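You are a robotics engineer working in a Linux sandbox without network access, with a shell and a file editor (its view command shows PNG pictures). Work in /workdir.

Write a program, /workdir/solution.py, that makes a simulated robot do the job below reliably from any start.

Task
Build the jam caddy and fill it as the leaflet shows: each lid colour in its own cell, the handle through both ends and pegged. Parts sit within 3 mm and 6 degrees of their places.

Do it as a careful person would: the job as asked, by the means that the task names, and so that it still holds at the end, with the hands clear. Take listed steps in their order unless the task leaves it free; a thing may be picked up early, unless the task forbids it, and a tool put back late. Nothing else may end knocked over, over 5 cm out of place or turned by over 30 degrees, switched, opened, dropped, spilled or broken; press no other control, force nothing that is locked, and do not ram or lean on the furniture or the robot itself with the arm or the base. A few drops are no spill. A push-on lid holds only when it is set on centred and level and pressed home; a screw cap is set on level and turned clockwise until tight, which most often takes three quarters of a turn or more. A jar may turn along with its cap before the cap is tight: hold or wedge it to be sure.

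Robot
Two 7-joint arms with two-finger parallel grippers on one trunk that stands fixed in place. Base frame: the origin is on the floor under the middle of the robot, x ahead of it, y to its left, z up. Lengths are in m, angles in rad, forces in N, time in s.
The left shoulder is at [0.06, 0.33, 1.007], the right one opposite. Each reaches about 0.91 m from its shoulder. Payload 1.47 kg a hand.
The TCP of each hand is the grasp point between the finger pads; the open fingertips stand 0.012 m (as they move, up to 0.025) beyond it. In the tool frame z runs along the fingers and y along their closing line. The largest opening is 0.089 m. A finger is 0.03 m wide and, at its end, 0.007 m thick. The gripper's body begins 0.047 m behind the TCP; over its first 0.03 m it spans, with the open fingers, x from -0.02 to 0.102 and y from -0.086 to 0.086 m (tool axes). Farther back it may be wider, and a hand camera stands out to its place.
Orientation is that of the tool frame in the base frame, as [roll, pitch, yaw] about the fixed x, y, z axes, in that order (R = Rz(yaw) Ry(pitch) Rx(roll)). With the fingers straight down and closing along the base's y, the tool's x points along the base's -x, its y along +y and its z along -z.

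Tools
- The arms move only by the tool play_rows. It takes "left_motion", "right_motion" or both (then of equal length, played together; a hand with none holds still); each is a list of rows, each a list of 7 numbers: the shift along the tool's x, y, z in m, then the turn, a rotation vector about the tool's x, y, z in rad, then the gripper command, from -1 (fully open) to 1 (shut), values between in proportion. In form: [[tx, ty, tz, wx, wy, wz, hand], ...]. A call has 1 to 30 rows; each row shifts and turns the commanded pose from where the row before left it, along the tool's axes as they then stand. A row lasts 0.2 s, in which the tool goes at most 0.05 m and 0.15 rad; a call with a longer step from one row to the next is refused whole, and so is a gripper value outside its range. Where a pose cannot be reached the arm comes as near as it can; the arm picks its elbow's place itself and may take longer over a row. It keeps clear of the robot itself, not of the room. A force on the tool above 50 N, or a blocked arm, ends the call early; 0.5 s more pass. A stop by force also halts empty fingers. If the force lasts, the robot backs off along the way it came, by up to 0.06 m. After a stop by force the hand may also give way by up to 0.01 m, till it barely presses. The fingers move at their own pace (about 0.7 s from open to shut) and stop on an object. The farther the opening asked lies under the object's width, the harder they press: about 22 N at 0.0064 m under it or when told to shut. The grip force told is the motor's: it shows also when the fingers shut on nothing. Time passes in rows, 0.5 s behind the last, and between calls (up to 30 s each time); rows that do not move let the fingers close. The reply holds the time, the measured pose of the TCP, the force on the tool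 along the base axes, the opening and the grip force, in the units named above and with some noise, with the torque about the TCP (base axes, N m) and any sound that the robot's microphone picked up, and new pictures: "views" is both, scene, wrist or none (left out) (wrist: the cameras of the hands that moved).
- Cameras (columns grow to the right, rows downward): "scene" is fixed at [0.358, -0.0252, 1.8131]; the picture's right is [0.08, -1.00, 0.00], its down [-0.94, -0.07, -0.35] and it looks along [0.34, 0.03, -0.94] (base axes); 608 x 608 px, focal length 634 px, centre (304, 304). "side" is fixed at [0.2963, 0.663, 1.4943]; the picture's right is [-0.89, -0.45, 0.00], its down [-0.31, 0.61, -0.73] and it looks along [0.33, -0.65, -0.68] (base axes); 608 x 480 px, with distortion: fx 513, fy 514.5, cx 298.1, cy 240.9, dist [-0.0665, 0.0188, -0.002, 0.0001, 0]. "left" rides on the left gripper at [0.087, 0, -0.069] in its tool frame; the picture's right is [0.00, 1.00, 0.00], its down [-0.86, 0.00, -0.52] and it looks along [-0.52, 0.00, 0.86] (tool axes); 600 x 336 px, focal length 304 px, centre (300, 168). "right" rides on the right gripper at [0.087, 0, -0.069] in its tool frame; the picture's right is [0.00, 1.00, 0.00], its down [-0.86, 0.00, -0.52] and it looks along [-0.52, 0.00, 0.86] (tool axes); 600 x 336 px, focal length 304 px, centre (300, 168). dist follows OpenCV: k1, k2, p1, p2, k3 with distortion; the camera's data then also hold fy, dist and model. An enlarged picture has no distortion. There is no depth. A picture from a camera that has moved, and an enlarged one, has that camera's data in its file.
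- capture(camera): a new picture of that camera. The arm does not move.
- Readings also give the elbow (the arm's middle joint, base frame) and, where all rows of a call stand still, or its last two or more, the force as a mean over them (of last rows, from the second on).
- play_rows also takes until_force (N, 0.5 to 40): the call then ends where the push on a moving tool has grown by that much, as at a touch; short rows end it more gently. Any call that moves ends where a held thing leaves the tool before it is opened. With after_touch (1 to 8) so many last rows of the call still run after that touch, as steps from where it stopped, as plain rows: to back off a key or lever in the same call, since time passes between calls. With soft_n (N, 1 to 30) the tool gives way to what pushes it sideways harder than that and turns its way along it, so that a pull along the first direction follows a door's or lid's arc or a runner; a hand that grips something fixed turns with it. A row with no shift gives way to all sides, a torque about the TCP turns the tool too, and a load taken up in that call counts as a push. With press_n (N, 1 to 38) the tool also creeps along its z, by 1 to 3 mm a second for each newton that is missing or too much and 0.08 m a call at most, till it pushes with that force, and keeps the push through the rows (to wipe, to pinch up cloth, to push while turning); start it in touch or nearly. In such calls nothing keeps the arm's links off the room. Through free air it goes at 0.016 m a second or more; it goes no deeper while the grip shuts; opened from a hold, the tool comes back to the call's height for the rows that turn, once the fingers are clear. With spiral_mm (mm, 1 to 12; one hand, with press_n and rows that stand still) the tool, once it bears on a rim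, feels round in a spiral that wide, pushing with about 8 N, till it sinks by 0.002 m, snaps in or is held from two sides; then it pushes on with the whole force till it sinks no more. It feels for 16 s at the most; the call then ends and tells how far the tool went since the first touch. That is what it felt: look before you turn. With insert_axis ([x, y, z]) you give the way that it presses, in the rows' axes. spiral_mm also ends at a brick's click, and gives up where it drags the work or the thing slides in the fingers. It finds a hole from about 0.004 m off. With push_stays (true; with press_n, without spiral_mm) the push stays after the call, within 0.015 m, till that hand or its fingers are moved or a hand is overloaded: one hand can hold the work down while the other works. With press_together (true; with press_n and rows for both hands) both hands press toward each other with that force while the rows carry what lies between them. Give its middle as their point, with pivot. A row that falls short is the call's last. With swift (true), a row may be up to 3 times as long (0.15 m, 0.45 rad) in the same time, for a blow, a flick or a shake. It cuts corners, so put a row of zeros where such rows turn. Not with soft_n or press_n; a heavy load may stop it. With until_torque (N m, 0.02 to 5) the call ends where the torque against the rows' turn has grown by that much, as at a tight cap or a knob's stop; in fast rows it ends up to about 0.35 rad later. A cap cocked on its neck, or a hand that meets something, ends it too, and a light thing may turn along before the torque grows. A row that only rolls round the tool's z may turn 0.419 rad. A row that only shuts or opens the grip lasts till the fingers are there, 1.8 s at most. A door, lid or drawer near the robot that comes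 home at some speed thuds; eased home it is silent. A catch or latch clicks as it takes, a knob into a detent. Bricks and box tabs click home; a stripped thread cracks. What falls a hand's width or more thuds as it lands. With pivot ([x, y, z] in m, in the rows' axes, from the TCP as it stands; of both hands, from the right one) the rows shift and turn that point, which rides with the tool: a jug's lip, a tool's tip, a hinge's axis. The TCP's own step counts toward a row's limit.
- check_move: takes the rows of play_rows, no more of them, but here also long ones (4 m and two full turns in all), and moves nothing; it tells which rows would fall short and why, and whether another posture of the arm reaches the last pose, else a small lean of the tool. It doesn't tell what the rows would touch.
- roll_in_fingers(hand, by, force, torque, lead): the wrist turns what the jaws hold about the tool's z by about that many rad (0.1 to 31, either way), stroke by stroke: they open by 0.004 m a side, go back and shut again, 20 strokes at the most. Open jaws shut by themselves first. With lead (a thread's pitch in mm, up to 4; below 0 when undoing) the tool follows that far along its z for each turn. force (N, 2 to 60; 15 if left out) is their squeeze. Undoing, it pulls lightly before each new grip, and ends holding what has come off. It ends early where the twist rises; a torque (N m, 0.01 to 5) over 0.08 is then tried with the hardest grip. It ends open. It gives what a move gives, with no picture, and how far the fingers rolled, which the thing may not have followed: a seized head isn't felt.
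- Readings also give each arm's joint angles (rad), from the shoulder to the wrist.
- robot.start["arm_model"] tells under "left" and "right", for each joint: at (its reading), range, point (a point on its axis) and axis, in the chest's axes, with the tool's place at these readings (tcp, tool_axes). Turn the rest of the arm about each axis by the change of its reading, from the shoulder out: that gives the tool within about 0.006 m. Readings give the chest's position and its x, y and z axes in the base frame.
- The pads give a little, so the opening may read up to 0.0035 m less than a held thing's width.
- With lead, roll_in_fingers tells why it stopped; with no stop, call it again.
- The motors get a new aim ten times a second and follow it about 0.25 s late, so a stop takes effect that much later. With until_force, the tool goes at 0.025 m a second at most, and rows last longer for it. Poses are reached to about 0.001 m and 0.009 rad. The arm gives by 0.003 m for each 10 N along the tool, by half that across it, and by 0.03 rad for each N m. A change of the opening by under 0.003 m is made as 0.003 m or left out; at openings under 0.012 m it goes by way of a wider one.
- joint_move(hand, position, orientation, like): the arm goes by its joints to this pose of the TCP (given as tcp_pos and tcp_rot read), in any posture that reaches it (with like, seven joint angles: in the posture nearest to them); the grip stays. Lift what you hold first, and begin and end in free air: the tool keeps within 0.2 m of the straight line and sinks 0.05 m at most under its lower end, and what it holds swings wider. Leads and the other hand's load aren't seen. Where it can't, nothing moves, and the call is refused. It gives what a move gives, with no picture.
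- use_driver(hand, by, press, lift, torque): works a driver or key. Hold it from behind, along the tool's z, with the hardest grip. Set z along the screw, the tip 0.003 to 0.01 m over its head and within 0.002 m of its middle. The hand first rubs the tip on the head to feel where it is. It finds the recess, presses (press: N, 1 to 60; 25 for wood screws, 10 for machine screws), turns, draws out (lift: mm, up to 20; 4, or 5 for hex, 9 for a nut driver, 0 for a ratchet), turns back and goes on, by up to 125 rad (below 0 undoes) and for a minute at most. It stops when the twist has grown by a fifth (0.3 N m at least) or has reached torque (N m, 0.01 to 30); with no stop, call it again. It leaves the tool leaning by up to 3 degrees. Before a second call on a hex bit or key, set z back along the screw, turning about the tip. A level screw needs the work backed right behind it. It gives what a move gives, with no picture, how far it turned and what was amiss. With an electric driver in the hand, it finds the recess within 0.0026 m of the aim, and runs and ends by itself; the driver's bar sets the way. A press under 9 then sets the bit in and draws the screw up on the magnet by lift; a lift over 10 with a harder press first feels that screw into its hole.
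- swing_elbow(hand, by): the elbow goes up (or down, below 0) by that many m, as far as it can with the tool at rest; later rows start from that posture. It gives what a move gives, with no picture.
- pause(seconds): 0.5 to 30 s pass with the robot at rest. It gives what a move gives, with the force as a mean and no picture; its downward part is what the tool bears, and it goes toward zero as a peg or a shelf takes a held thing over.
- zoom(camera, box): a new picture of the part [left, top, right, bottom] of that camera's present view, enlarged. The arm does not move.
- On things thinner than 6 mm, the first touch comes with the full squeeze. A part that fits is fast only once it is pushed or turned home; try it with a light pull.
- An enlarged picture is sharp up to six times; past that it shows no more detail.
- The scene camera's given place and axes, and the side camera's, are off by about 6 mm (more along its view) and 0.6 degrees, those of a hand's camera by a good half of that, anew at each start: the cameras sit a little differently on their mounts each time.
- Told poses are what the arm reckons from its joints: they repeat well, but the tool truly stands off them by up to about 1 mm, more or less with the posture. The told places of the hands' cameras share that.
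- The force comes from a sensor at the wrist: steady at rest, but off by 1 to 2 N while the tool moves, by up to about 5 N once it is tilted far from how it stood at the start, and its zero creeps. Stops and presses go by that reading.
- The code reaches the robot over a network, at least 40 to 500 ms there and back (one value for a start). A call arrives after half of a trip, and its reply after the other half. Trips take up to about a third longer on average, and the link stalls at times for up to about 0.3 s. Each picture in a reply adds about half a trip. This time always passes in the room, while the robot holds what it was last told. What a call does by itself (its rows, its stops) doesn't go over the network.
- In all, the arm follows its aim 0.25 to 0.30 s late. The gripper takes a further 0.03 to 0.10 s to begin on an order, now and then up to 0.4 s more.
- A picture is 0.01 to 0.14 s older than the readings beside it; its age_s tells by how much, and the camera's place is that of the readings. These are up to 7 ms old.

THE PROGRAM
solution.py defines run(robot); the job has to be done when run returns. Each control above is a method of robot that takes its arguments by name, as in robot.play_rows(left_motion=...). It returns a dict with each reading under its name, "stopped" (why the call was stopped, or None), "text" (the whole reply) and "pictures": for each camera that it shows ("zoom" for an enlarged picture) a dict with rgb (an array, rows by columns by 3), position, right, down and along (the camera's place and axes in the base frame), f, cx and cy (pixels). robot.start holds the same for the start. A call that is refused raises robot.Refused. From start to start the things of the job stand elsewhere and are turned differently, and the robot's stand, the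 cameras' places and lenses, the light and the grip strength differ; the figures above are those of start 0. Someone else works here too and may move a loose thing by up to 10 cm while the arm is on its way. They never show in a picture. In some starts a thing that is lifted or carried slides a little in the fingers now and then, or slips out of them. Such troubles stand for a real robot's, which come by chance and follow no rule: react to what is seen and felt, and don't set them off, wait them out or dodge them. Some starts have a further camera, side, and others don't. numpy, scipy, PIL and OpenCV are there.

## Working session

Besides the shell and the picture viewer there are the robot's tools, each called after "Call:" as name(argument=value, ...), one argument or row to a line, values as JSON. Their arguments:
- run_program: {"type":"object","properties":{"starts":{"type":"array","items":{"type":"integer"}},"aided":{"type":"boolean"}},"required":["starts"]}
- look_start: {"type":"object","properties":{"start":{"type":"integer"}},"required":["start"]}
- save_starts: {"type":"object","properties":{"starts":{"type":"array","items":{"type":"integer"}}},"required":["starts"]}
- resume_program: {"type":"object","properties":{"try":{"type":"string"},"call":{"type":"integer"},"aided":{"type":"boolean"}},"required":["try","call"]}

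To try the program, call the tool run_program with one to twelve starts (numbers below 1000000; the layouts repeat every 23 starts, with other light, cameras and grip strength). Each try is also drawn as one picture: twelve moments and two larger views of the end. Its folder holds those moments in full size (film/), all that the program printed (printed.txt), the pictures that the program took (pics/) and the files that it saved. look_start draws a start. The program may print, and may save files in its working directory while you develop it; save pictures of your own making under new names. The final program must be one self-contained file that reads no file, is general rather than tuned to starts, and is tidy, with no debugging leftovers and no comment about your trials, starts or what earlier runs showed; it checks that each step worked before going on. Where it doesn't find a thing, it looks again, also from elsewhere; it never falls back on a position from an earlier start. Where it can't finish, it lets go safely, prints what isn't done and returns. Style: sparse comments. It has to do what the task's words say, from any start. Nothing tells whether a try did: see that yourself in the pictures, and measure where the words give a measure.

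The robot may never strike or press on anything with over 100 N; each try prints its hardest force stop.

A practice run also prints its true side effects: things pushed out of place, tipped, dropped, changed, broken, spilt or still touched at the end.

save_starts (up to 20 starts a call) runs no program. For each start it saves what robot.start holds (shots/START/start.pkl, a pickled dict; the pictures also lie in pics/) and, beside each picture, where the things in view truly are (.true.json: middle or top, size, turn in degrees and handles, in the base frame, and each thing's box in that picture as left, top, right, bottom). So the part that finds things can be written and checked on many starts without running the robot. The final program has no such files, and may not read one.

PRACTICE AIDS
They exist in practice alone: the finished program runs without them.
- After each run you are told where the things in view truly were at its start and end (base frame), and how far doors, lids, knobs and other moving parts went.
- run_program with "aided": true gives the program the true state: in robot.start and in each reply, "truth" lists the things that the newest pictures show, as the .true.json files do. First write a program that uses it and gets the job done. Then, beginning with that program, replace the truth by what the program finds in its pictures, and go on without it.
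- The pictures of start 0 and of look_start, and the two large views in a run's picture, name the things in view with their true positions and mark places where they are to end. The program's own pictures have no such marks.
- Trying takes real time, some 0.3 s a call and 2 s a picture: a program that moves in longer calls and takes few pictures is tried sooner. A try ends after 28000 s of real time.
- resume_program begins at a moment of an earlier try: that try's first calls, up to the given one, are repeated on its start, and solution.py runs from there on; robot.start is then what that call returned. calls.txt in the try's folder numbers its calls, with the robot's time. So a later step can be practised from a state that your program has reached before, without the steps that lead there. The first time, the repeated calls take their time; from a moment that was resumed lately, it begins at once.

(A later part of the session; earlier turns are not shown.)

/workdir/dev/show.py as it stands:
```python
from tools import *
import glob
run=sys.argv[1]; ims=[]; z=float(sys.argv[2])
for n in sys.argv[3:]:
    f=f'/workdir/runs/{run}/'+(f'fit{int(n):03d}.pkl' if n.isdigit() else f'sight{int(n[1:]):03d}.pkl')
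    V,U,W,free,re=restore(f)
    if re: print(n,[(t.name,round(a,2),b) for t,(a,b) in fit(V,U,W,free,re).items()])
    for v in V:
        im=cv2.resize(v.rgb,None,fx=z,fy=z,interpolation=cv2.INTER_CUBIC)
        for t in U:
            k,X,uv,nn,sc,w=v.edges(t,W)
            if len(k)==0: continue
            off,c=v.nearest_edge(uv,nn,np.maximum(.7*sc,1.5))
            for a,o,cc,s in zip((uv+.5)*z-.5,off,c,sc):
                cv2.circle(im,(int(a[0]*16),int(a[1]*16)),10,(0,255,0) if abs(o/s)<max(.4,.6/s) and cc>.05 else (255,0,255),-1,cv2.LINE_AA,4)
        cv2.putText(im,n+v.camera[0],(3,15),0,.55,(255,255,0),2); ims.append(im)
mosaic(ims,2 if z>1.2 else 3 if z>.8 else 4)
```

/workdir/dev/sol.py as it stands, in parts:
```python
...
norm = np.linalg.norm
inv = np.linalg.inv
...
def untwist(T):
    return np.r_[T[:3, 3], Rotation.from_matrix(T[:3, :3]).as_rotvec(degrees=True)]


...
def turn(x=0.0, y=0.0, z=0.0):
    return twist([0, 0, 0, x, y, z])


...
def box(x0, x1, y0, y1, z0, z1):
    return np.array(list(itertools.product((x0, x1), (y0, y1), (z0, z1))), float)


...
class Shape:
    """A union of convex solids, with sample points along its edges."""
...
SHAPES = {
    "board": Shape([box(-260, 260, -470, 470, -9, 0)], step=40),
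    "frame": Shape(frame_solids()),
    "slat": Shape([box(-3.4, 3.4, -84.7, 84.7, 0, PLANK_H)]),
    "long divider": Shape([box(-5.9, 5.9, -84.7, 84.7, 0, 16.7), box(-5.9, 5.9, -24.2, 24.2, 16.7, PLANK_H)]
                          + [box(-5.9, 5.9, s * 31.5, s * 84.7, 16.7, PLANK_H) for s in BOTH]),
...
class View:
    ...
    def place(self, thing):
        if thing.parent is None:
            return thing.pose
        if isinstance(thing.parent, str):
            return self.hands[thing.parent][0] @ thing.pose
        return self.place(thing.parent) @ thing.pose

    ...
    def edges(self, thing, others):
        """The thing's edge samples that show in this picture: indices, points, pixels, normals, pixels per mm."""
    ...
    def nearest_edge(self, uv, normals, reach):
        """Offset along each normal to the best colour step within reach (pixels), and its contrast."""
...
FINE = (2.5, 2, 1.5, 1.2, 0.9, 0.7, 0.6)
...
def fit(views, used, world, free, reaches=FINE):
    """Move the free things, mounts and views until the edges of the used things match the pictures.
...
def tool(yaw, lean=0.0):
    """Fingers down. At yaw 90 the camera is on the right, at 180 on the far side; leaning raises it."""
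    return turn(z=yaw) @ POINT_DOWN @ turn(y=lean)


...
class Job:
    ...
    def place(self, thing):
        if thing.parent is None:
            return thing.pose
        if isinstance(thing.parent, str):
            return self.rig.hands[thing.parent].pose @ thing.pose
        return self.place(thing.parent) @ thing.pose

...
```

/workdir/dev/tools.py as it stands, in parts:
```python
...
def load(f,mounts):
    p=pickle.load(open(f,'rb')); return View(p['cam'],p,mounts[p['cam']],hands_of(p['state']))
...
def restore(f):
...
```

```bash
cd /workdir/dev && cat > t6.py <<'EOF'
from tools import *
np.set_printoptions(precision=3,suppress=True,linewidth=200)
L=pickle.load(open('/workdir/runs/012_start0/log.pkl','rb'))
for tag,C,M,J in L:
    e=lambda T: Rotation.from_matrix(T[:3,:3]).as_euler('xyz',degrees=True)
    rv=lambda T: Rotation.from_matrix(T[:3,:3]).as_rotvec()
    q=lambda T: Rotation.from_matrix(T[:3,:3]).as_quat()
    d=Rotation.from_matrix(M[:3,:3]@C[:3,:3].T).as_rotvec(degrees=True)
    print(tag, 'C',C[:3,3].round(2),e(C).round(2),'M',M[:3,3].round(2),e(M).round(2),'d',d.round(2),'J',np.degrees(J).round(1))
EOF
python3 t6.py; sed -n 1,8p ../runs/012_start0/calls.txt | cut -c1-300
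```

```text
go C [620.  20. 930.] [180. -20. -90.] M [620.2  20.3 929.8] [-179.97  -19.88  -90.01] d [ 0.12 -0.03 -0.  ] J [ 38.6  30.6 -20.   86.3  32.9  61.1 -83.5]
z C [620.  20. 930.] [180.   -20.   -89.85] M [619.7  20.3 930.1] [-179.91  -19.88  -90.18] d [ 0.12 -0.09 -0.3 ] J [ 38.7  30.4 -19.9  86.5  32.9  61.  -83.6]
z C [620.  20. 930.] [180.  -20.  -89.7] M [619.7  20.3 930.3] [-179.91  -19.88  -89.67] d [ 0.12 -0.09  0.06] J [ 38.8  30.3 -20.   86.7  32.9  60.7 -83.1]
z C [620.  20. 930.] [180.   -20.   -89.55] M [619.7  20.3 930.1] [-179.91  -19.88  -89.67] d [ 0.12 -0.08 -0.09] J [ 38.8  30.3 -20.   86.7  32.9  60.7 -83.1]
z C [620.  20. 930.] [180.  -20.  -89.4] M [619.7  20.3 930.2] [-179.91  -19.88  -89.67] d [ 0.12 -0.08 -0.24] J [ 38.8  30.3 -20.   86.7  32.9  60.7 -83.1]
z C [620.  20. 930.] [-180.    -20.    -89.25] M [619.7  20.3 930.2] [-179.91  -19.88  -89.21] d [ 0.12 -0.08  0.07] J [ 38.9  30.2 -20.1  86.9  32.9  60.5 -82.6]
z C [620.  20. 930.] [180.  -20.  -89.1] M [619.7  20.3 930.2] [-179.91  -19.88  -89.21] d [ 0.12 -0.08 -0.08] J [ 38.9  30.2 -20.1  86.9  32.9  60.5 -82.7]
z C [620.  20. 930.] [180.   -20.   -88.95] M [619.7  20.3 930.1] [-179.91  -19.88  -89.21] d [ 0.12 -0.08 -0.23] J [ 38.9  30.2 -20.1  86.9  32.9  60.5 -82.7]
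z C [620.  20. 930.] [180.  -20.  -88.8] M [619.7  20.3 930.2] [-179.91  -19.88  -88.69] d [ 0.12 -0.08  0.14] J [ 39.1  30.  -20.2  87.2  32.9  60.2 -82.2]
z C [620.  20. 930.] [180.   -20.   -88.65] M [619.9  20.2 930.4] [-179.91  -19.88  -88.69] d [ 0.12 -0.08 -0.01] J [ 39.1  30.  -20.2  87.2  32.9  60.2 -82.2]
z C [620.  20. 930.] [-180.   -20.   -88.5] M [620.   20.2 930.4] [-179.91  -19.88  -88.69] d [ 0.12 -0.08 -0.16] J [ 39.1  30.  -20.2  87.2  32.9  60.2 -82.2]
x C [620.  20. 930.] [-180.    -19.85  -90.  ] M [619.9  20.  930.3] [-179.91  -19.88  -90.01] d [-0.03 -0.09  0.02] J [ 38.7  30.3 -19.9  86.6  32.8  60.8 -83.3]
x C [620.  20. 930.] [180.  -19.7 -90. ] M [619.9  20.1 930.4] [-179.91  -19.88  -89.9 ] d [-0.18 -0.09  0.13] J [ 38.7  30.3 -19.9  86.6  32.8  60.8 -83.3]
x C [620.  20. 930.] [180.   -19.55 -90.  ] M [619.9  20.1 930.4] [-179.97  -19.42  -89.9 ] d [ 0.13 -0.03  0.11] J [ 38.9  30.5 -20.   86.3  32.3  61.1 -82.8]
x C [620.  20. 930.] [180.  -19.4 -90. ] M [619.9  20.  930.5] [-179.97  -19.42  -89.9 ] d [-0.02 -0.03  0.11] J [ 38.9  30.5 -20.   86.3  32.3  61.1 -82.8]
x C [620.  20. 930.] [180.   -19.25 -90.  ] M [619.9  20.1 930.5] [-179.97  -19.42  -89.9 ] d [-0.17 -0.03  0.11] J [ 38.9  30.5 -20.   86.3  32.3  61.1 -82.8]
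x C [620.  20. 930.] [-180.   -19.1  -90. ] M [619.9  20.  930.4] [-179.98  -18.91  -89.78] d [ 0.19 -0.02  0.23] J [ 39.1  30.6 -20.2  86.   31.8  61.3 -82.4]
x C [620.  20. 930.] [180.   -18.95 -90.  ] M [619.9  19.9 930.5] [179.97 -18.91 -89.9 ] d [0.04 0.03 0.09] J [ 39.1  30.6 -20.2  86.   31.8  61.3 -82.4]
x C [620.  20. 930.] [-180.   -18.8  -90. ] M [619.9  20.  930.5] [179.97 -18.91 -89.9 ] d [-0.11  0.03  0.09] J [ 39.1  30.6 -20.2  86.   31.8  61.3 -82.4]
x C [620.  20. 930.] [180.   -18.65 -90.  ] M [619.9  20.  930.5] [179.97 -18.91 -89.9 ] d [-0.26  0.03  0.09] J [ 39.1  30.6 -20.2  86.   31.8  61.3 -82.4]
x C [620.  20. 930.] [180.  -18.5 -90. ] M [620.   19.9 930.6] [179.98 -18.39 -89.9 ] d [0.11 0.02 0.1 ] J [ 39.3  30.8 -20.3  85.6  31.3  61.6 -81.9]
y C [620.  20. 930.] [179.84 -20.   -89.95] M [619.7  19.7 930.5] [-179.91  -19.6   -90.01] d [ 0.4  -0.24  0.02] J [ 38.7  30.4 -19.8  86.4  32.5  60.9 -83. ]
y C [620.  20. 930.] [179.68 -20.   -89.89] M [619.7  19.8 930.3] [179.56 -20.17 -89.78] d [-0.17  0.11  0.07] J [ 38.3  30.6 -19.6  86.1  33.1  61.4 -83.3]
y C [620.  20. 930.] [179.52 -20.   -89.84] M [619.8  20.  930.4] [179.56 -20.17 -89.78] d [-0.17 -0.04  0.07] J [ 38.3  30.6 -19.6  86.1  33.1  61.4 -83.3]
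y C [620.  20. 930.] [179.36 -20.   -89.78] M [619.8  20.  930.4] [179.56 -20.17 -89.78] d [-0.17 -0.19  0.07] J [ 38.3  30.6 -19.6  86.1  33.1  61.4 -83.3]
y C [620.  20. 930.] [179.2  -20.   -89.73] M [619.8  20.  930.4] [179.56 -20.17 -89.78] d [-0.17 -0.34  0.07] J [ 38.3  30.6 -19.6  86.1  33.1  61.4 -83.3]
y C [620.  20. 930.] [179.04 -20.   -89.67] M [620.1  20.  930.6] [178.99 -19.71 -89.61] d [0.29 0.05 0.04] J [ 38.2  31.1 -19.7  85.1  32.7  62.4 -82.7]
y C [620.  20. 930.] [178.88 -20.   -89.62] M [619.9  19.9 930.4] [178.99 -19.71 -89.61] d [ 0.29 -0.1   0.04] J [ 38.2  31.1 -19.7  85.2  32.7  62.4 -82.8]
y C [620.  20. 930.] [178.72 -20.   -89.56] M [619.9  19.9 930.5] [178.99 -19.71 -89.61] d [ 0.29 -0.25  0.04] J [ 38.2  31.1 -19.7  85.2  32.7  62.4 -82.8]
y C [620.  20. 930.] [178.56 -19.99 -89.51] M [620.1  20.  930.4] [178.48 -19.77 -89.38] d [0.23 0.08 0.1 ] J [ 37.9  31.4 -19.6  84.5  32.8  63.2 -82.6]
y C [620.  20. 930.] [178.4  -19.99 -89.45] M [620.   19.9 930.4] [178.48 -19.77 -89.38] d [ 0.23 -0.07  0.1 ] J [ 37.9  31.4 -19.6  84.5  32.8  63.2 -82.6]
r90 C [620.38  19.6  931.92] [-178.86  -19.79  -89.66] M [620.5  20.2 932.4] [-178.88  -19.6   -89.67] d [ 0.2   0.02 -0.01] J [ 39.2  29.6 -20.   87.5  32.2  59.4 -82.7]
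r90 C [623.91  22.84 927.89] [-178.65  -22.53  -90.41] M [623.9  22.6 928.2] [-178.59  -22.29  -90.47] d [ 0.24 -0.06 -0.04] J [ 37.3  29.6 -18.7  88.6  35.2  58.3 -86.3]
r90 C [613.02  19.34 926.26] [-178.82  -21.45  -91.05] M [612.8  19.6 926.4] [-178.59  -21.26  -91.27] d [ 0.19 -0.22 -0.14] J [ 38.6  28.2 -18.8  90.7  33.8  57.5 -85.8]
r90 C [621.23  23.13 929.61] [-178.59  -17.27  -89.75] M [621.1  24.  930.1] [-178.59  -17.3   -89.61] d [-0.03  0.    0.14] J [ 39.8  29.9 -20.4  87.1  29.8  59.5 -80.9]
r90 C [622.71  20.28 927.77] [-179.02  -21.84  -89.91] M [622.   20.1 928. ] [-178.99  -21.6   -89.9 ] d [ 0.24 -0.03  0.02] J [ 37.5  29.7 -18.4  88.2  34.1  58.4 -84.6]
r90 C [616.97  19.37 929.52] [179.55 -18.92 -89.14] M [617.2  19.7 929.7] [179.62 -18.79 -89.21] d [ 0.12 -0.06 -0.05] J [ 38.6  30.2 -19.3  86.5  31.2  61.  -81.4]
r90 C [618.04  19.61 932.35] [-177.29  -17.06  -87.83] M [617.8  19.5 933.1] [-177.22  -17.02  -87.66] d [ 0.05 -0.06  0.19] J [ 41.4  28.3 -20.7  89.5  28.6  56.6 -77.9]
r90 C [624.04  22.34 930.79] [176.87 -20.5  -84.99] M [623.9  21.9 931.4] [176.99 -20.68 -85.08] d [-0.17 -0.13 -0.05] J [ 36.5  31.6 -18.7  84.1  33.5  63.2 -79.5]
r90 C [625.4   23.95 931.07] [179.98 -22.42 -88.68] M [624.9  23.8 931.4] [179.68 -22.29 -88.58] d [ 0.12  0.28 -0.01] J [ 36.   30.1 -17.8  86.9  34.6  60.2 -84.1]
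r90 C [616.13  21.19 931.29] [-177.52  -18.56  -92.14] M [615.9  21.6 931.7] [-177.5   -18.39  -92.19] d [ 0.17 -0.02 -0.04] J [ 39.   28.3 -18.8  89.3  30.   58.  -83.6]
r90 C [618.69  16.49 935.22] [179.3  -20.99 -90.27] M [618.6  16.6 935.2] [179.39 -21.08 -90.53] d [-0.09 -0.09 -0.22] J [ 36.7  30.2 -17.6  85.7  32.8  61.9 -83.6]
r90 C [624.75  23.96 931.9 ] [179.83 -24.41 -88.57] M [624.8  24.3 932.4] [179.68 -24.12 -88.64] d [ 0.28  0.14 -0.13] J [ 34.9  29.5 -16.9  87.9  36.1  59.6 -85.6]
r90 C [623.01  18.15 935.47] [-178.61  -22.66  -88.63] M [622.8  18.4 936.2] [-178.82  -22.98  -88.69] d [-0.32  0.18 -0.14] J [ 36.6  28.6 -17.3  88.9  34.6  57.7 -83.8]
r90 C [620.15  26.01 930.57] [-179.16  -21.25  -92.48] M [620.3  26.7 930.4] [-178.88  -21.31  -92.7 ] d [-0.08 -0.26 -0.12] J [ 35.8  29.2 -17.1  88.1  32.9  59.8 -87.1]
r180 C [616.17  21.89 931.74] [-177.27  -21.56    2.41] M [616.6  22.2 932.3] [-177.5   -21.6     2.52] d [-0.22 -0.05  0.03] J [ 75.4  32.8 -51.3  98.7  15.6  43.2  25.8]
r180 C [619.14  24.72 928.7 ] [178.45 -19.47   2.59] M [619.1  25.1 929.5] [178.48 -19.48   2.52] d [ 0.03 -0.01 -0.06] J [ 71.4  30.9 -47.9  99.3  19.4  42.5  21.1]
r180 C [620.48  18.24 925.98] [177.06 -18.92   2.96] M [620.8  18.6 926.6] [177.27 -19.02   2.92] d [ 0.21 -0.09  0.03] J [ 70.2  31.6 -46.6  98.2  20.9  42.6  20.6]
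r180 C [619.51  16.78 932.62] [177.23 -21.38   2.22] M [620.   17.6 932.8] [177.39 -21.49   2.01] d [ 0.15 -0.1  -0.16] J [ 72.3  30.3 -47.8 100.5  19.3  39.5  21.1]
r180 C [613.25  21.16 928.26] [-179.77  -20.15    0.32] M [613.4  21.2 928.8] [-179.79  -20.      0.52] d [-0.03  0.16  0.18] J [ 73.   30.7 -48.5 100.   17.4  42.2  21.6]
r180 C [622.08  17.72 934.26] [-178.43  -18.34    1.82] M [622.2  17.8 934.6] [-178.19  -18.51    1.49] d [ 0.24 -0.16 -0.25] J [ 70.8  33.6 -47.9  94.   17.5  47.9  22.9]
r180 C [622.36  22.53 930.23] [176.96 -20.28  -0.49] M [622.9  22.  930.9] [177.1  -20.23  -0.69] d [ 0.13  0.06 -0.15] J [ 69.3  29.8 -45.5 100.   20.5  40.2  16.6]
r180 C [615.73  20.78 928.29] [177.77 -22.06   1.34] M [615.7  21.2 928.8] [177.79 -22.12   0.97] d [ 0.02 -0.05 -0.36] J [ 73.1  29.3 -47.9 102.9  18.3  37.4  20.7]
r180 C [621.08  23.97 929.96] [-177.76  -17.22    1.59] M [620.6  23.9 929.8] [-177.79  -17.19    1.72] d [-0.03  0.03  0.12] J [ 70.8  34.3 -48.8  93.8  18.8  49.3  21.8]
r180 C [612.9   23.69 931.02] [-179.1   -19.26    0.46] M [612.8  23.5 931.5] [-178.99  -19.19    0.52] d [0.1  0.07 0.09] J [ 73.6  31.4 -49.7  98.9  17.8  44.3  21.3]
r180 C [620.96  18.92 924.3 ] [179.73 -21.6    2.26] M [621.1  19.7 924.6] [179.91 -21.49   2.01] d [ 0.16  0.12 -0.19] J [ 73.5  32.6 -49.3  99.6  18.9  40.4  22.3]
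r180 C [619.13  20.25 927.45] [178.91 -20.05  -2.6 ] M [619.2  20.6 927.8] [179.16 -20.17  -2.58] d [ 0.23 -0.13  0.11] J [ 70.9  30.6 -46.8  99.9  19.7  40.9  16.2]
r180 C [620.9   19.68 926.44] [174.92 -18.93   1.1 ] M [620.8  19.8 927.2] [175.1  -18.85   1.03] d [ 0.16  0.08 -0.01] J [ 68.6  29.9 -45.   99.8  23.2  40.8  15.9]
r180 C [618.41  19.29 935.45] [179.89 -19.83  -2.94] M [618.3  19.6 936.2] [179.91 -19.71  -2.98] d [ 0.02  0.12 -0.04] J [ 71.   30.2 -47.   98.7  18.4  42.9  16.8]
1 3.7 s play_rows
2 4.6 s play_rows
3 5.5 s play_rows
4 6.3 s play_rows
5 7.2 s play_rows
6 8.1 s play_rows
7 9.0 s play_rows
8 9.9 s play_rows
```

```bash
cd /workdir/dev && cat > t6.py <<'EOF'
from tools import *
np.set_printoptions(precision=3,suppress=True,linewidth=200)
L=pickle.load(open('/workdir/runs/012_start0/log.pkl','rb'))
# unique measured
seen=[];
for tag,C,M,J in L:
    if not any(norm(untwist(inv(M)@m)[3:])<0.2 for _,_,m in seen): seen.append((tag,C,M))
print(len(seen))
res=[]
for grp,sel in (('90',[s for s in seen if s[0]!='r180']),('180',[s for s in seen if s[0]=='r180']),('all',seen)):
  R=Rotation.from_matrix(np.array([m[:3,:3] for _,_,m in sel]))
  out=[]
  for rn,ref in [('I',np.eye(4))]+[(f'tool{y}',tool(y)) for y in (0,90,180,270,45,135)]+[(f'z{y}',turn(z=y)) for y in (90,180,270)]:
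    Q=Rotation.from_matrix(ref[:3,:3])
    for side,D in (('R*ref^-1',R*Q.inv()),('ref^-1*R',Q.inv()*R)):
        c={'rotvec':D.as_rotvec(degrees=True),'quat':np.degrees(2*D.as_quat()),'mat':np.degrees(D.as_matrix().reshape(-1,9))}
        for seq in ('xyz','xzy','yxz','yzx','zxy','zyx','zyz','zxz'): c[seq]=D.as_euler(seq,degrees=True)
        for k,P in c.items():
            steps=np.arange(0.3,1.2,0.002)
            sc=np.abs(np.exp(2j*np.pi*P[None]/steps[:,None,None]).mean(1))
            ok=P.std(0)>0.6
            if ok.sum()<2: continue
            s=np.sort(sc[:,ok],axis=1)[:,-3:].mean(1); i=s.argmax(); out.append((s[i],rn,side,k,steps[i],sc[i]))
  out.sort(key=lambda o:-o[0])
  print(grp,len(sel))
  for o in out[:5]: print('  ',round(o[0],2),*o[1:4],round(o[4],3),o[5])
EOF
python3 t6.py 2>&1 | grep -v -i gimbal | tail -30
```

```text
39
90 25
   0.46 z90 R*ref^-1 yxz 1.16 [0.617 0.288 0.486]
   0.46 z90 ref^-1*R xyz 1.16 [0.617 0.288 0.486]
   0.46 tool135 ref^-1*R quat 1.132 [0.491 0.194 0.387 0.492]
   0.44 tool135 ref^-1*R mat 0.332 [0.121 0.132 0.148 0.42  0.061 0.028 0.384 0.527 0.235]
   0.44 tool45 ref^-1*R mat 0.332 [0.42  0.061 0.028 0.121 0.132 0.148 0.384 0.527 0.235]
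180 14
   0.57 z90 R*ref^-1 xzy 0.714 [0.594 0.368 0.736]
   0.57 z90 ref^-1*R yzx 0.714 [0.594 0.368 0.736]
   0.56 tool45 ref^-1*R mat 0.902 [0.235 0.631 0.23  0.074 0.664 0.391 0.084 0.286 0.43 ]
   0.56 tool135 ref^-1*R mat 0.902 [0.074 0.664 0.391 0.235 0.631 0.23  0.084 0.286 0.43 ]
   0.52 tool0 R*ref^-1 yzx 0.632 [0.507 0.449 0.603]
all 39
   0.57 tool270 ref^-1*R mat 1.188 [0.152 0.528 0.257 0.153 0.768 0.186 0.255 0.429 0.17 ]
   0.57 z270 ref^-1*R mat 1.188 [0.152 0.528 0.257 0.153 0.768 0.186 0.255 0.429 0.17 ]
   0.57 z90 ref^-1*R mat 1.188 [0.152 0.528 0.257 0.153 0.768 0.186 0.255 0.429 0.17 ]
   0.57 tool90 ref^-1*R mat 1.188 [0.152 0.528 0.257 0.153 0.768 0.186 0.255 0.429 0.17 ]
   0.57 tool90 R*ref^-1 mat 1.188 [0.768 0.153 0.186 0.528 0.152 0.257 0.429 0.255 0.17 ]
```

```bash
cd /workdir/dev && cat > t6.py <<'EOF'
from tools import *
np.set_printoptions(precision=3,suppress=True,linewidth=200)
L=pickle.load(open('/workdir/runs/012_start0/log.pkl','rb'))
seen=[];
for tag,C,M,J in L:
    if tag!='r180' and not any(norm(untwist(inv(M)@m)[3:])<0.2 for _,_,m in seen): seen.append((tag,C,M))
M0=seen[0][2]
D=np.array([untwist(m@inv(M0))[3:] for _,_,m in seen]); print(D.round(2))
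w=1/(1+(norm(D,axis=1)/3.5)**2)
g=np.arange(-3.2,3.2,0.05); K=np.array(np.meshgrid(g,g,g[g>=0])).reshape(3,-1).T; K=K[(norm(K,axis=1)>1)&(norm(K,axis=1)<3.2)]
s=np.concatenate([np.abs(np.exp(2j*np.pi*k@D.T)@w)/w.sum() for k in np.array_split(K,40)])
o=[]
for i in np.argsort(-s)[:3000]:
    if all(norm(K[i]-k)>0.3 for k in o): o.append(K[i]); print(K[i],round(1/norm(K[i]),3),round(s[i],2))
    if len(o)>9: break
EOF
python3 t6.py
```

```text
[[ 0.    0.    0.  ]
 [ 0.   -0.05  0.36]
 [ 0.   -0.05  0.82]
 [ 0.   -0.05  1.34]
 [ 0.46  0.    0.11]
 [ 0.97  0.01  0.23]
 [ 1.49  0.06  0.1 ]
 [ 0.29 -0.05  0.02]
 [-0.29  0.44  0.07]
 [ 0.17  0.98  0.05]
 [ 0.11  1.47  0.1 ]
 [ 0.29 -1.02  0.71]
 [-2.41 -1.27  0.04]
 [-1.39 -1.27 -0.78]
 [ 2.58 -1.29  0.84]
 [-1.72 -0.91  0.46]
 [ 1.09  0.4   0.67]
 [ 2.92 -2.55  3.22]
 [-0.92  2.82  3.87]
 [-2.41  0.3   1.3 ]
 [ 1.44 -2.36 -1.37]
 [-1.2   0.61 -0.74]
 [-4.24  0.28  1.24]
 [-3.08 -1.1   1.74]
 [-1.46 -0.98 -2.31]]
[-0.    2.2   0.25] 0.452 0.71
[-1.65 -2.5   0.2 ] 0.333 0.68
[-0.1  -0.05  1.4 ] 0.712 0.62
[ 0.15 -1.95  0.2 ] 0.509 0.61
[-0.9   0.55  2.15] 0.418 0.61
[-1.65 -0.3   0.5 ] 0.571 0.6
[-0.2 -2.   0.1] 0.497 0.6
[ 0.1 -2.7  0.2] 0.369 0.6
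[-0.65 -0.95  2.9 ] 0.321 0.6
[-0.65 -2.15  2.2 ] 0.318 0.6
```

```bash
cd /workdir/dev && cat > t6.py <<'EOF'
from tools import *
np.set_printoptions(precision=3,suppress=True,linewidth=200)
L=pickle.load(open('/workdir/runs/012_start0/log.pkl','rb'))
C=Rotation.from_matrix(np.array([l[1][:3,:3] for l in L])); M=Rotation.from_matrix(np.array([l[2][:3,:3] for l in L]))
def rms(P): return np.sqrt(((P*M.inv()).as_rotvec(degrees=True)**2).mean())
print('none',rms(C))
out=[]
def polar(A):
    U,_,V=np.linalg.svd(A); return Rotation.from_matrix(U@V)
def gs(A,i,j):
    a=A[:,:,i]/norm(A[:,:,i],axis=1)[:,None]; b=A[:,:,j]-a*(a*A[:,:,j]).sum(1)[:,None]; b/=norm(b,axis=1)[:,None]
    R=np.zeros_like(A); R[:,:,i]=a; R[:,:,j]=b; k=3-i-j; R[:,:,k]=np.cross(R[:,:,(k+1)%3],R[:,:,(k+2)%3]); return Rotation.from_matrix(R)
refs=[('I',np.eye(4))]+[(f'tool{y}',tool(y)) for y in (0,90,180,270)]+[(f'z{y}',turn(z=y)) for y in (90,180,270)]
for rn,ref in refs:
  Q=Rotation.from_matrix(ref[:3,:3])
  for side,f,b in (('R*q',lambda R:R*Q.inv(),lambda R:R*Q),('q*R',lambda R:Q.inv()*R,lambda R:Q*R)):
    D=f(C)
    for s in list(np.arange(0.002,0.0205,0.0005))+[np.radians(.5),np.radians(.25),1/256,1/128,1/127,1/255,np.pi/256,np.pi/512]:
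        r=lambda x:np.round(x/s)*s
        for k,P in (('quat',Rotation.from_quat(r(D.as_quat()))),('mat',polar(r(D.as_matrix()))),('gs',gs(r(D.as_matrix()),0,1)),('gs2',gs(r(D.as_matrix()),2,0)),('rv',Rotation.from_rotvec(r(D.as_rotvec()))),('eul',Rotation.from_euler('xyz',r(D.as_euler('xyz'))))):
            out.append((rms(b(P)),rn,side,k,s))
out.sort(key=lambda o:o[0])
for o in out[:8]: print(o)
EOF
python3 t6.py 2>&1 | grep -v -i gimbal | tail
```

```text
none 0.1424390445486691
(np.float64(0.13713403246601363), 'z180', 'q*R', 'eul', np.float64(0.003))
(np.float64(0.1371340324660141), 'z180', 'R*q', 'eul', np.float64(0.003))
(np.float64(0.14050179382189293), 'tool0', 'q*R', 'eul', np.float64(0.003))
(np.float64(0.14050179382189318), 'tool0', 'R*q', 'eul', np.float64(0.003))
(np.float64(0.14064607334704934), 'tool270', 'R*q', 'eul', np.float64(0.003))
(np.float64(0.14086727819275238), 'tool90', 'R*q', 'eul', np.float64(0.003))
(np.float64(0.14145148421847067), 'z270', 'q*R', 'eul', np.float64(0.003))
(np.float64(0.14203642322303184), 'tool270', 'R*q', 'gs', np.float64(0.002))
```

```bash
cd /workdir/dev && python3 show.py 010_start0 1.0 13 17 20
```

```text
13 [('frame', np.float64(0.95), 1313), ('slat', np.float64(0.9), 265)]
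17 [('frame', np.float64(0.94), 852), ('slat', np.float64(0.96), 239)]
20 [('frame', np.float64(0.92), 823), ('slat', np.float64(0.97), 238)]
```

View /tmp/v.png

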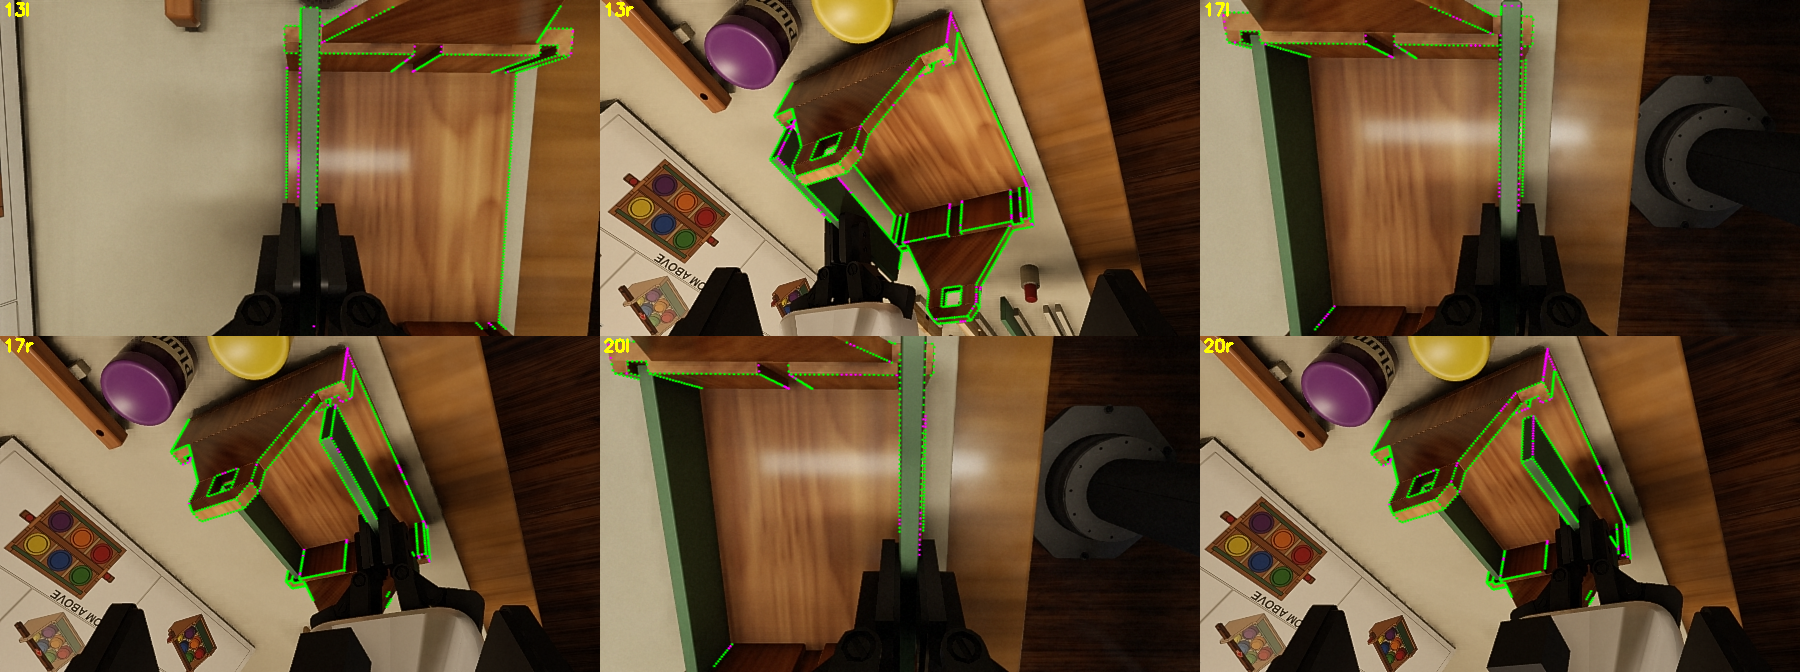

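```bash
cd /workdir && grep -m1 "stopped in row" runs/010_start0/log.txt | cut -c100-600; cd dev && cat > t7.py <<'EOF'
from tools import *
import sol
def rounded(hx,hy,h,r):
    c=r*0.586
    return np.vstack([box(-hx,hx,-hy+c,hy-c,c,h-c),box(-hx+c,hx-c,-hy,hy,c,h-c),box(-hx+c,hx-c,-hy+c,hy-c,0,h)])
for name,S in (('sharp',SHAPES['slat']),('r1',Shape([rounded(3.4,84.7,34,1)])),('r1.5',Shape([rounded(3.4,84.7,34,1.5)])),('r2',Shape([rounded(3.4,84.7,34,2)])),('r2.5',Shape([rounded(3.4,84.7,34,2.5)]))):
    out=[]
    for n in (10,11,13,14,16,17,20):
        V,U,W,free,re=restore(f'/workdir/runs/010_start0/fit{n:03d}.pkl')
        fr,sl=U; sl.shape=S
        fit(V,U,W,free,re); t=fit(V,U,W,free,FINE)
        res=[]
        for v in V:
            k,X,uv,nn,sc,w=v.edges(sl,W); off,c=v.nearest_edge(uv,nn,np.maximum(.9*sc,1.5)); res+=list((off/sc)[c>.05])
        rel=inv(fr.pose)@V[0].place(sl)
        out.append(f"{t[sl][0]:.2f} m{np.median(np.abs(res)):.2f} y{rel[1,3]:.1f} z{rel[2,3]:.1f}")
    print(name,' | '.join(out))
EOF
python3 t7.py
```

```text
d in row 3 (left hand): the force on the tool changed by as much as was asked; the commanded pose now lies on the row's line, as far along as the tool got 
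sharp 0.79 m0.16 y-0.8 z153.6 | 0.93 m0.21 y1.1 z52.7 | 0.91 m0.20 y0.2 z53.5 | 0.85 m0.19 y-0.4 z7.5 | 0.97 m0.11 y2.2 z153.2 | 0.96 m0.10 y0.1 z53.9 | 0.97 m0.09 y-2.3 z50.5
r1 0.93 m0.11 y-1.0 z153.4 | 0.95 m0.12 y0.7 z52.9 | 0.96 m0.11 y-0.1 z53.5 | 0.98 m0.16 y-0.4 z7.9 | 0.98 m0.06 y1.6 z153.4 | 0.98 m0.06 y-0.6 z53.8 | 1.00 m0.06 y-2.7 z50.4
r1.5 0.95 m0.07 y-1.1 z153.3 | 0.96 m0.07 y0.6 z53.0 | 0.98 m0.07 y-0.3 z53.7 | 0.89 m0.14 y-0.4 z8.1 | 1.00 m0.08 y1.0 z153.7 | 1.00 m0.07 y-1.0 z54.0 | 1.00 m0.05 y-3.3 z50.6
r2 0.93 m0.06 y-1.3 z153.3 | 1.00 m0.08 y0.1 z53.5 | 0.99 m0.07 y-0.7 z54.1 | 0.86 m0.14 y-0.3 z8.4 | 0.99 m0.08 y0.2 z154.0 | 1.00 m0.08 y-1.5 z54.1 | 0.59 m0.14 y-1.0 z51.4
r2.5 0.97 m0.09 y-1.6 z153.4 | 1.00 m0.10 y-0.2 z53.7 | 1.00 m0.10 y-1.0 z54.3 | 0.86 m0.13 y-0.3 z8.7 | 1.00 m0.09 y-0.6 z154.4 | 1.00 m0.08 y-2.0 z54.2 | 0.59 m0.15 y-1.3 z51.2
```

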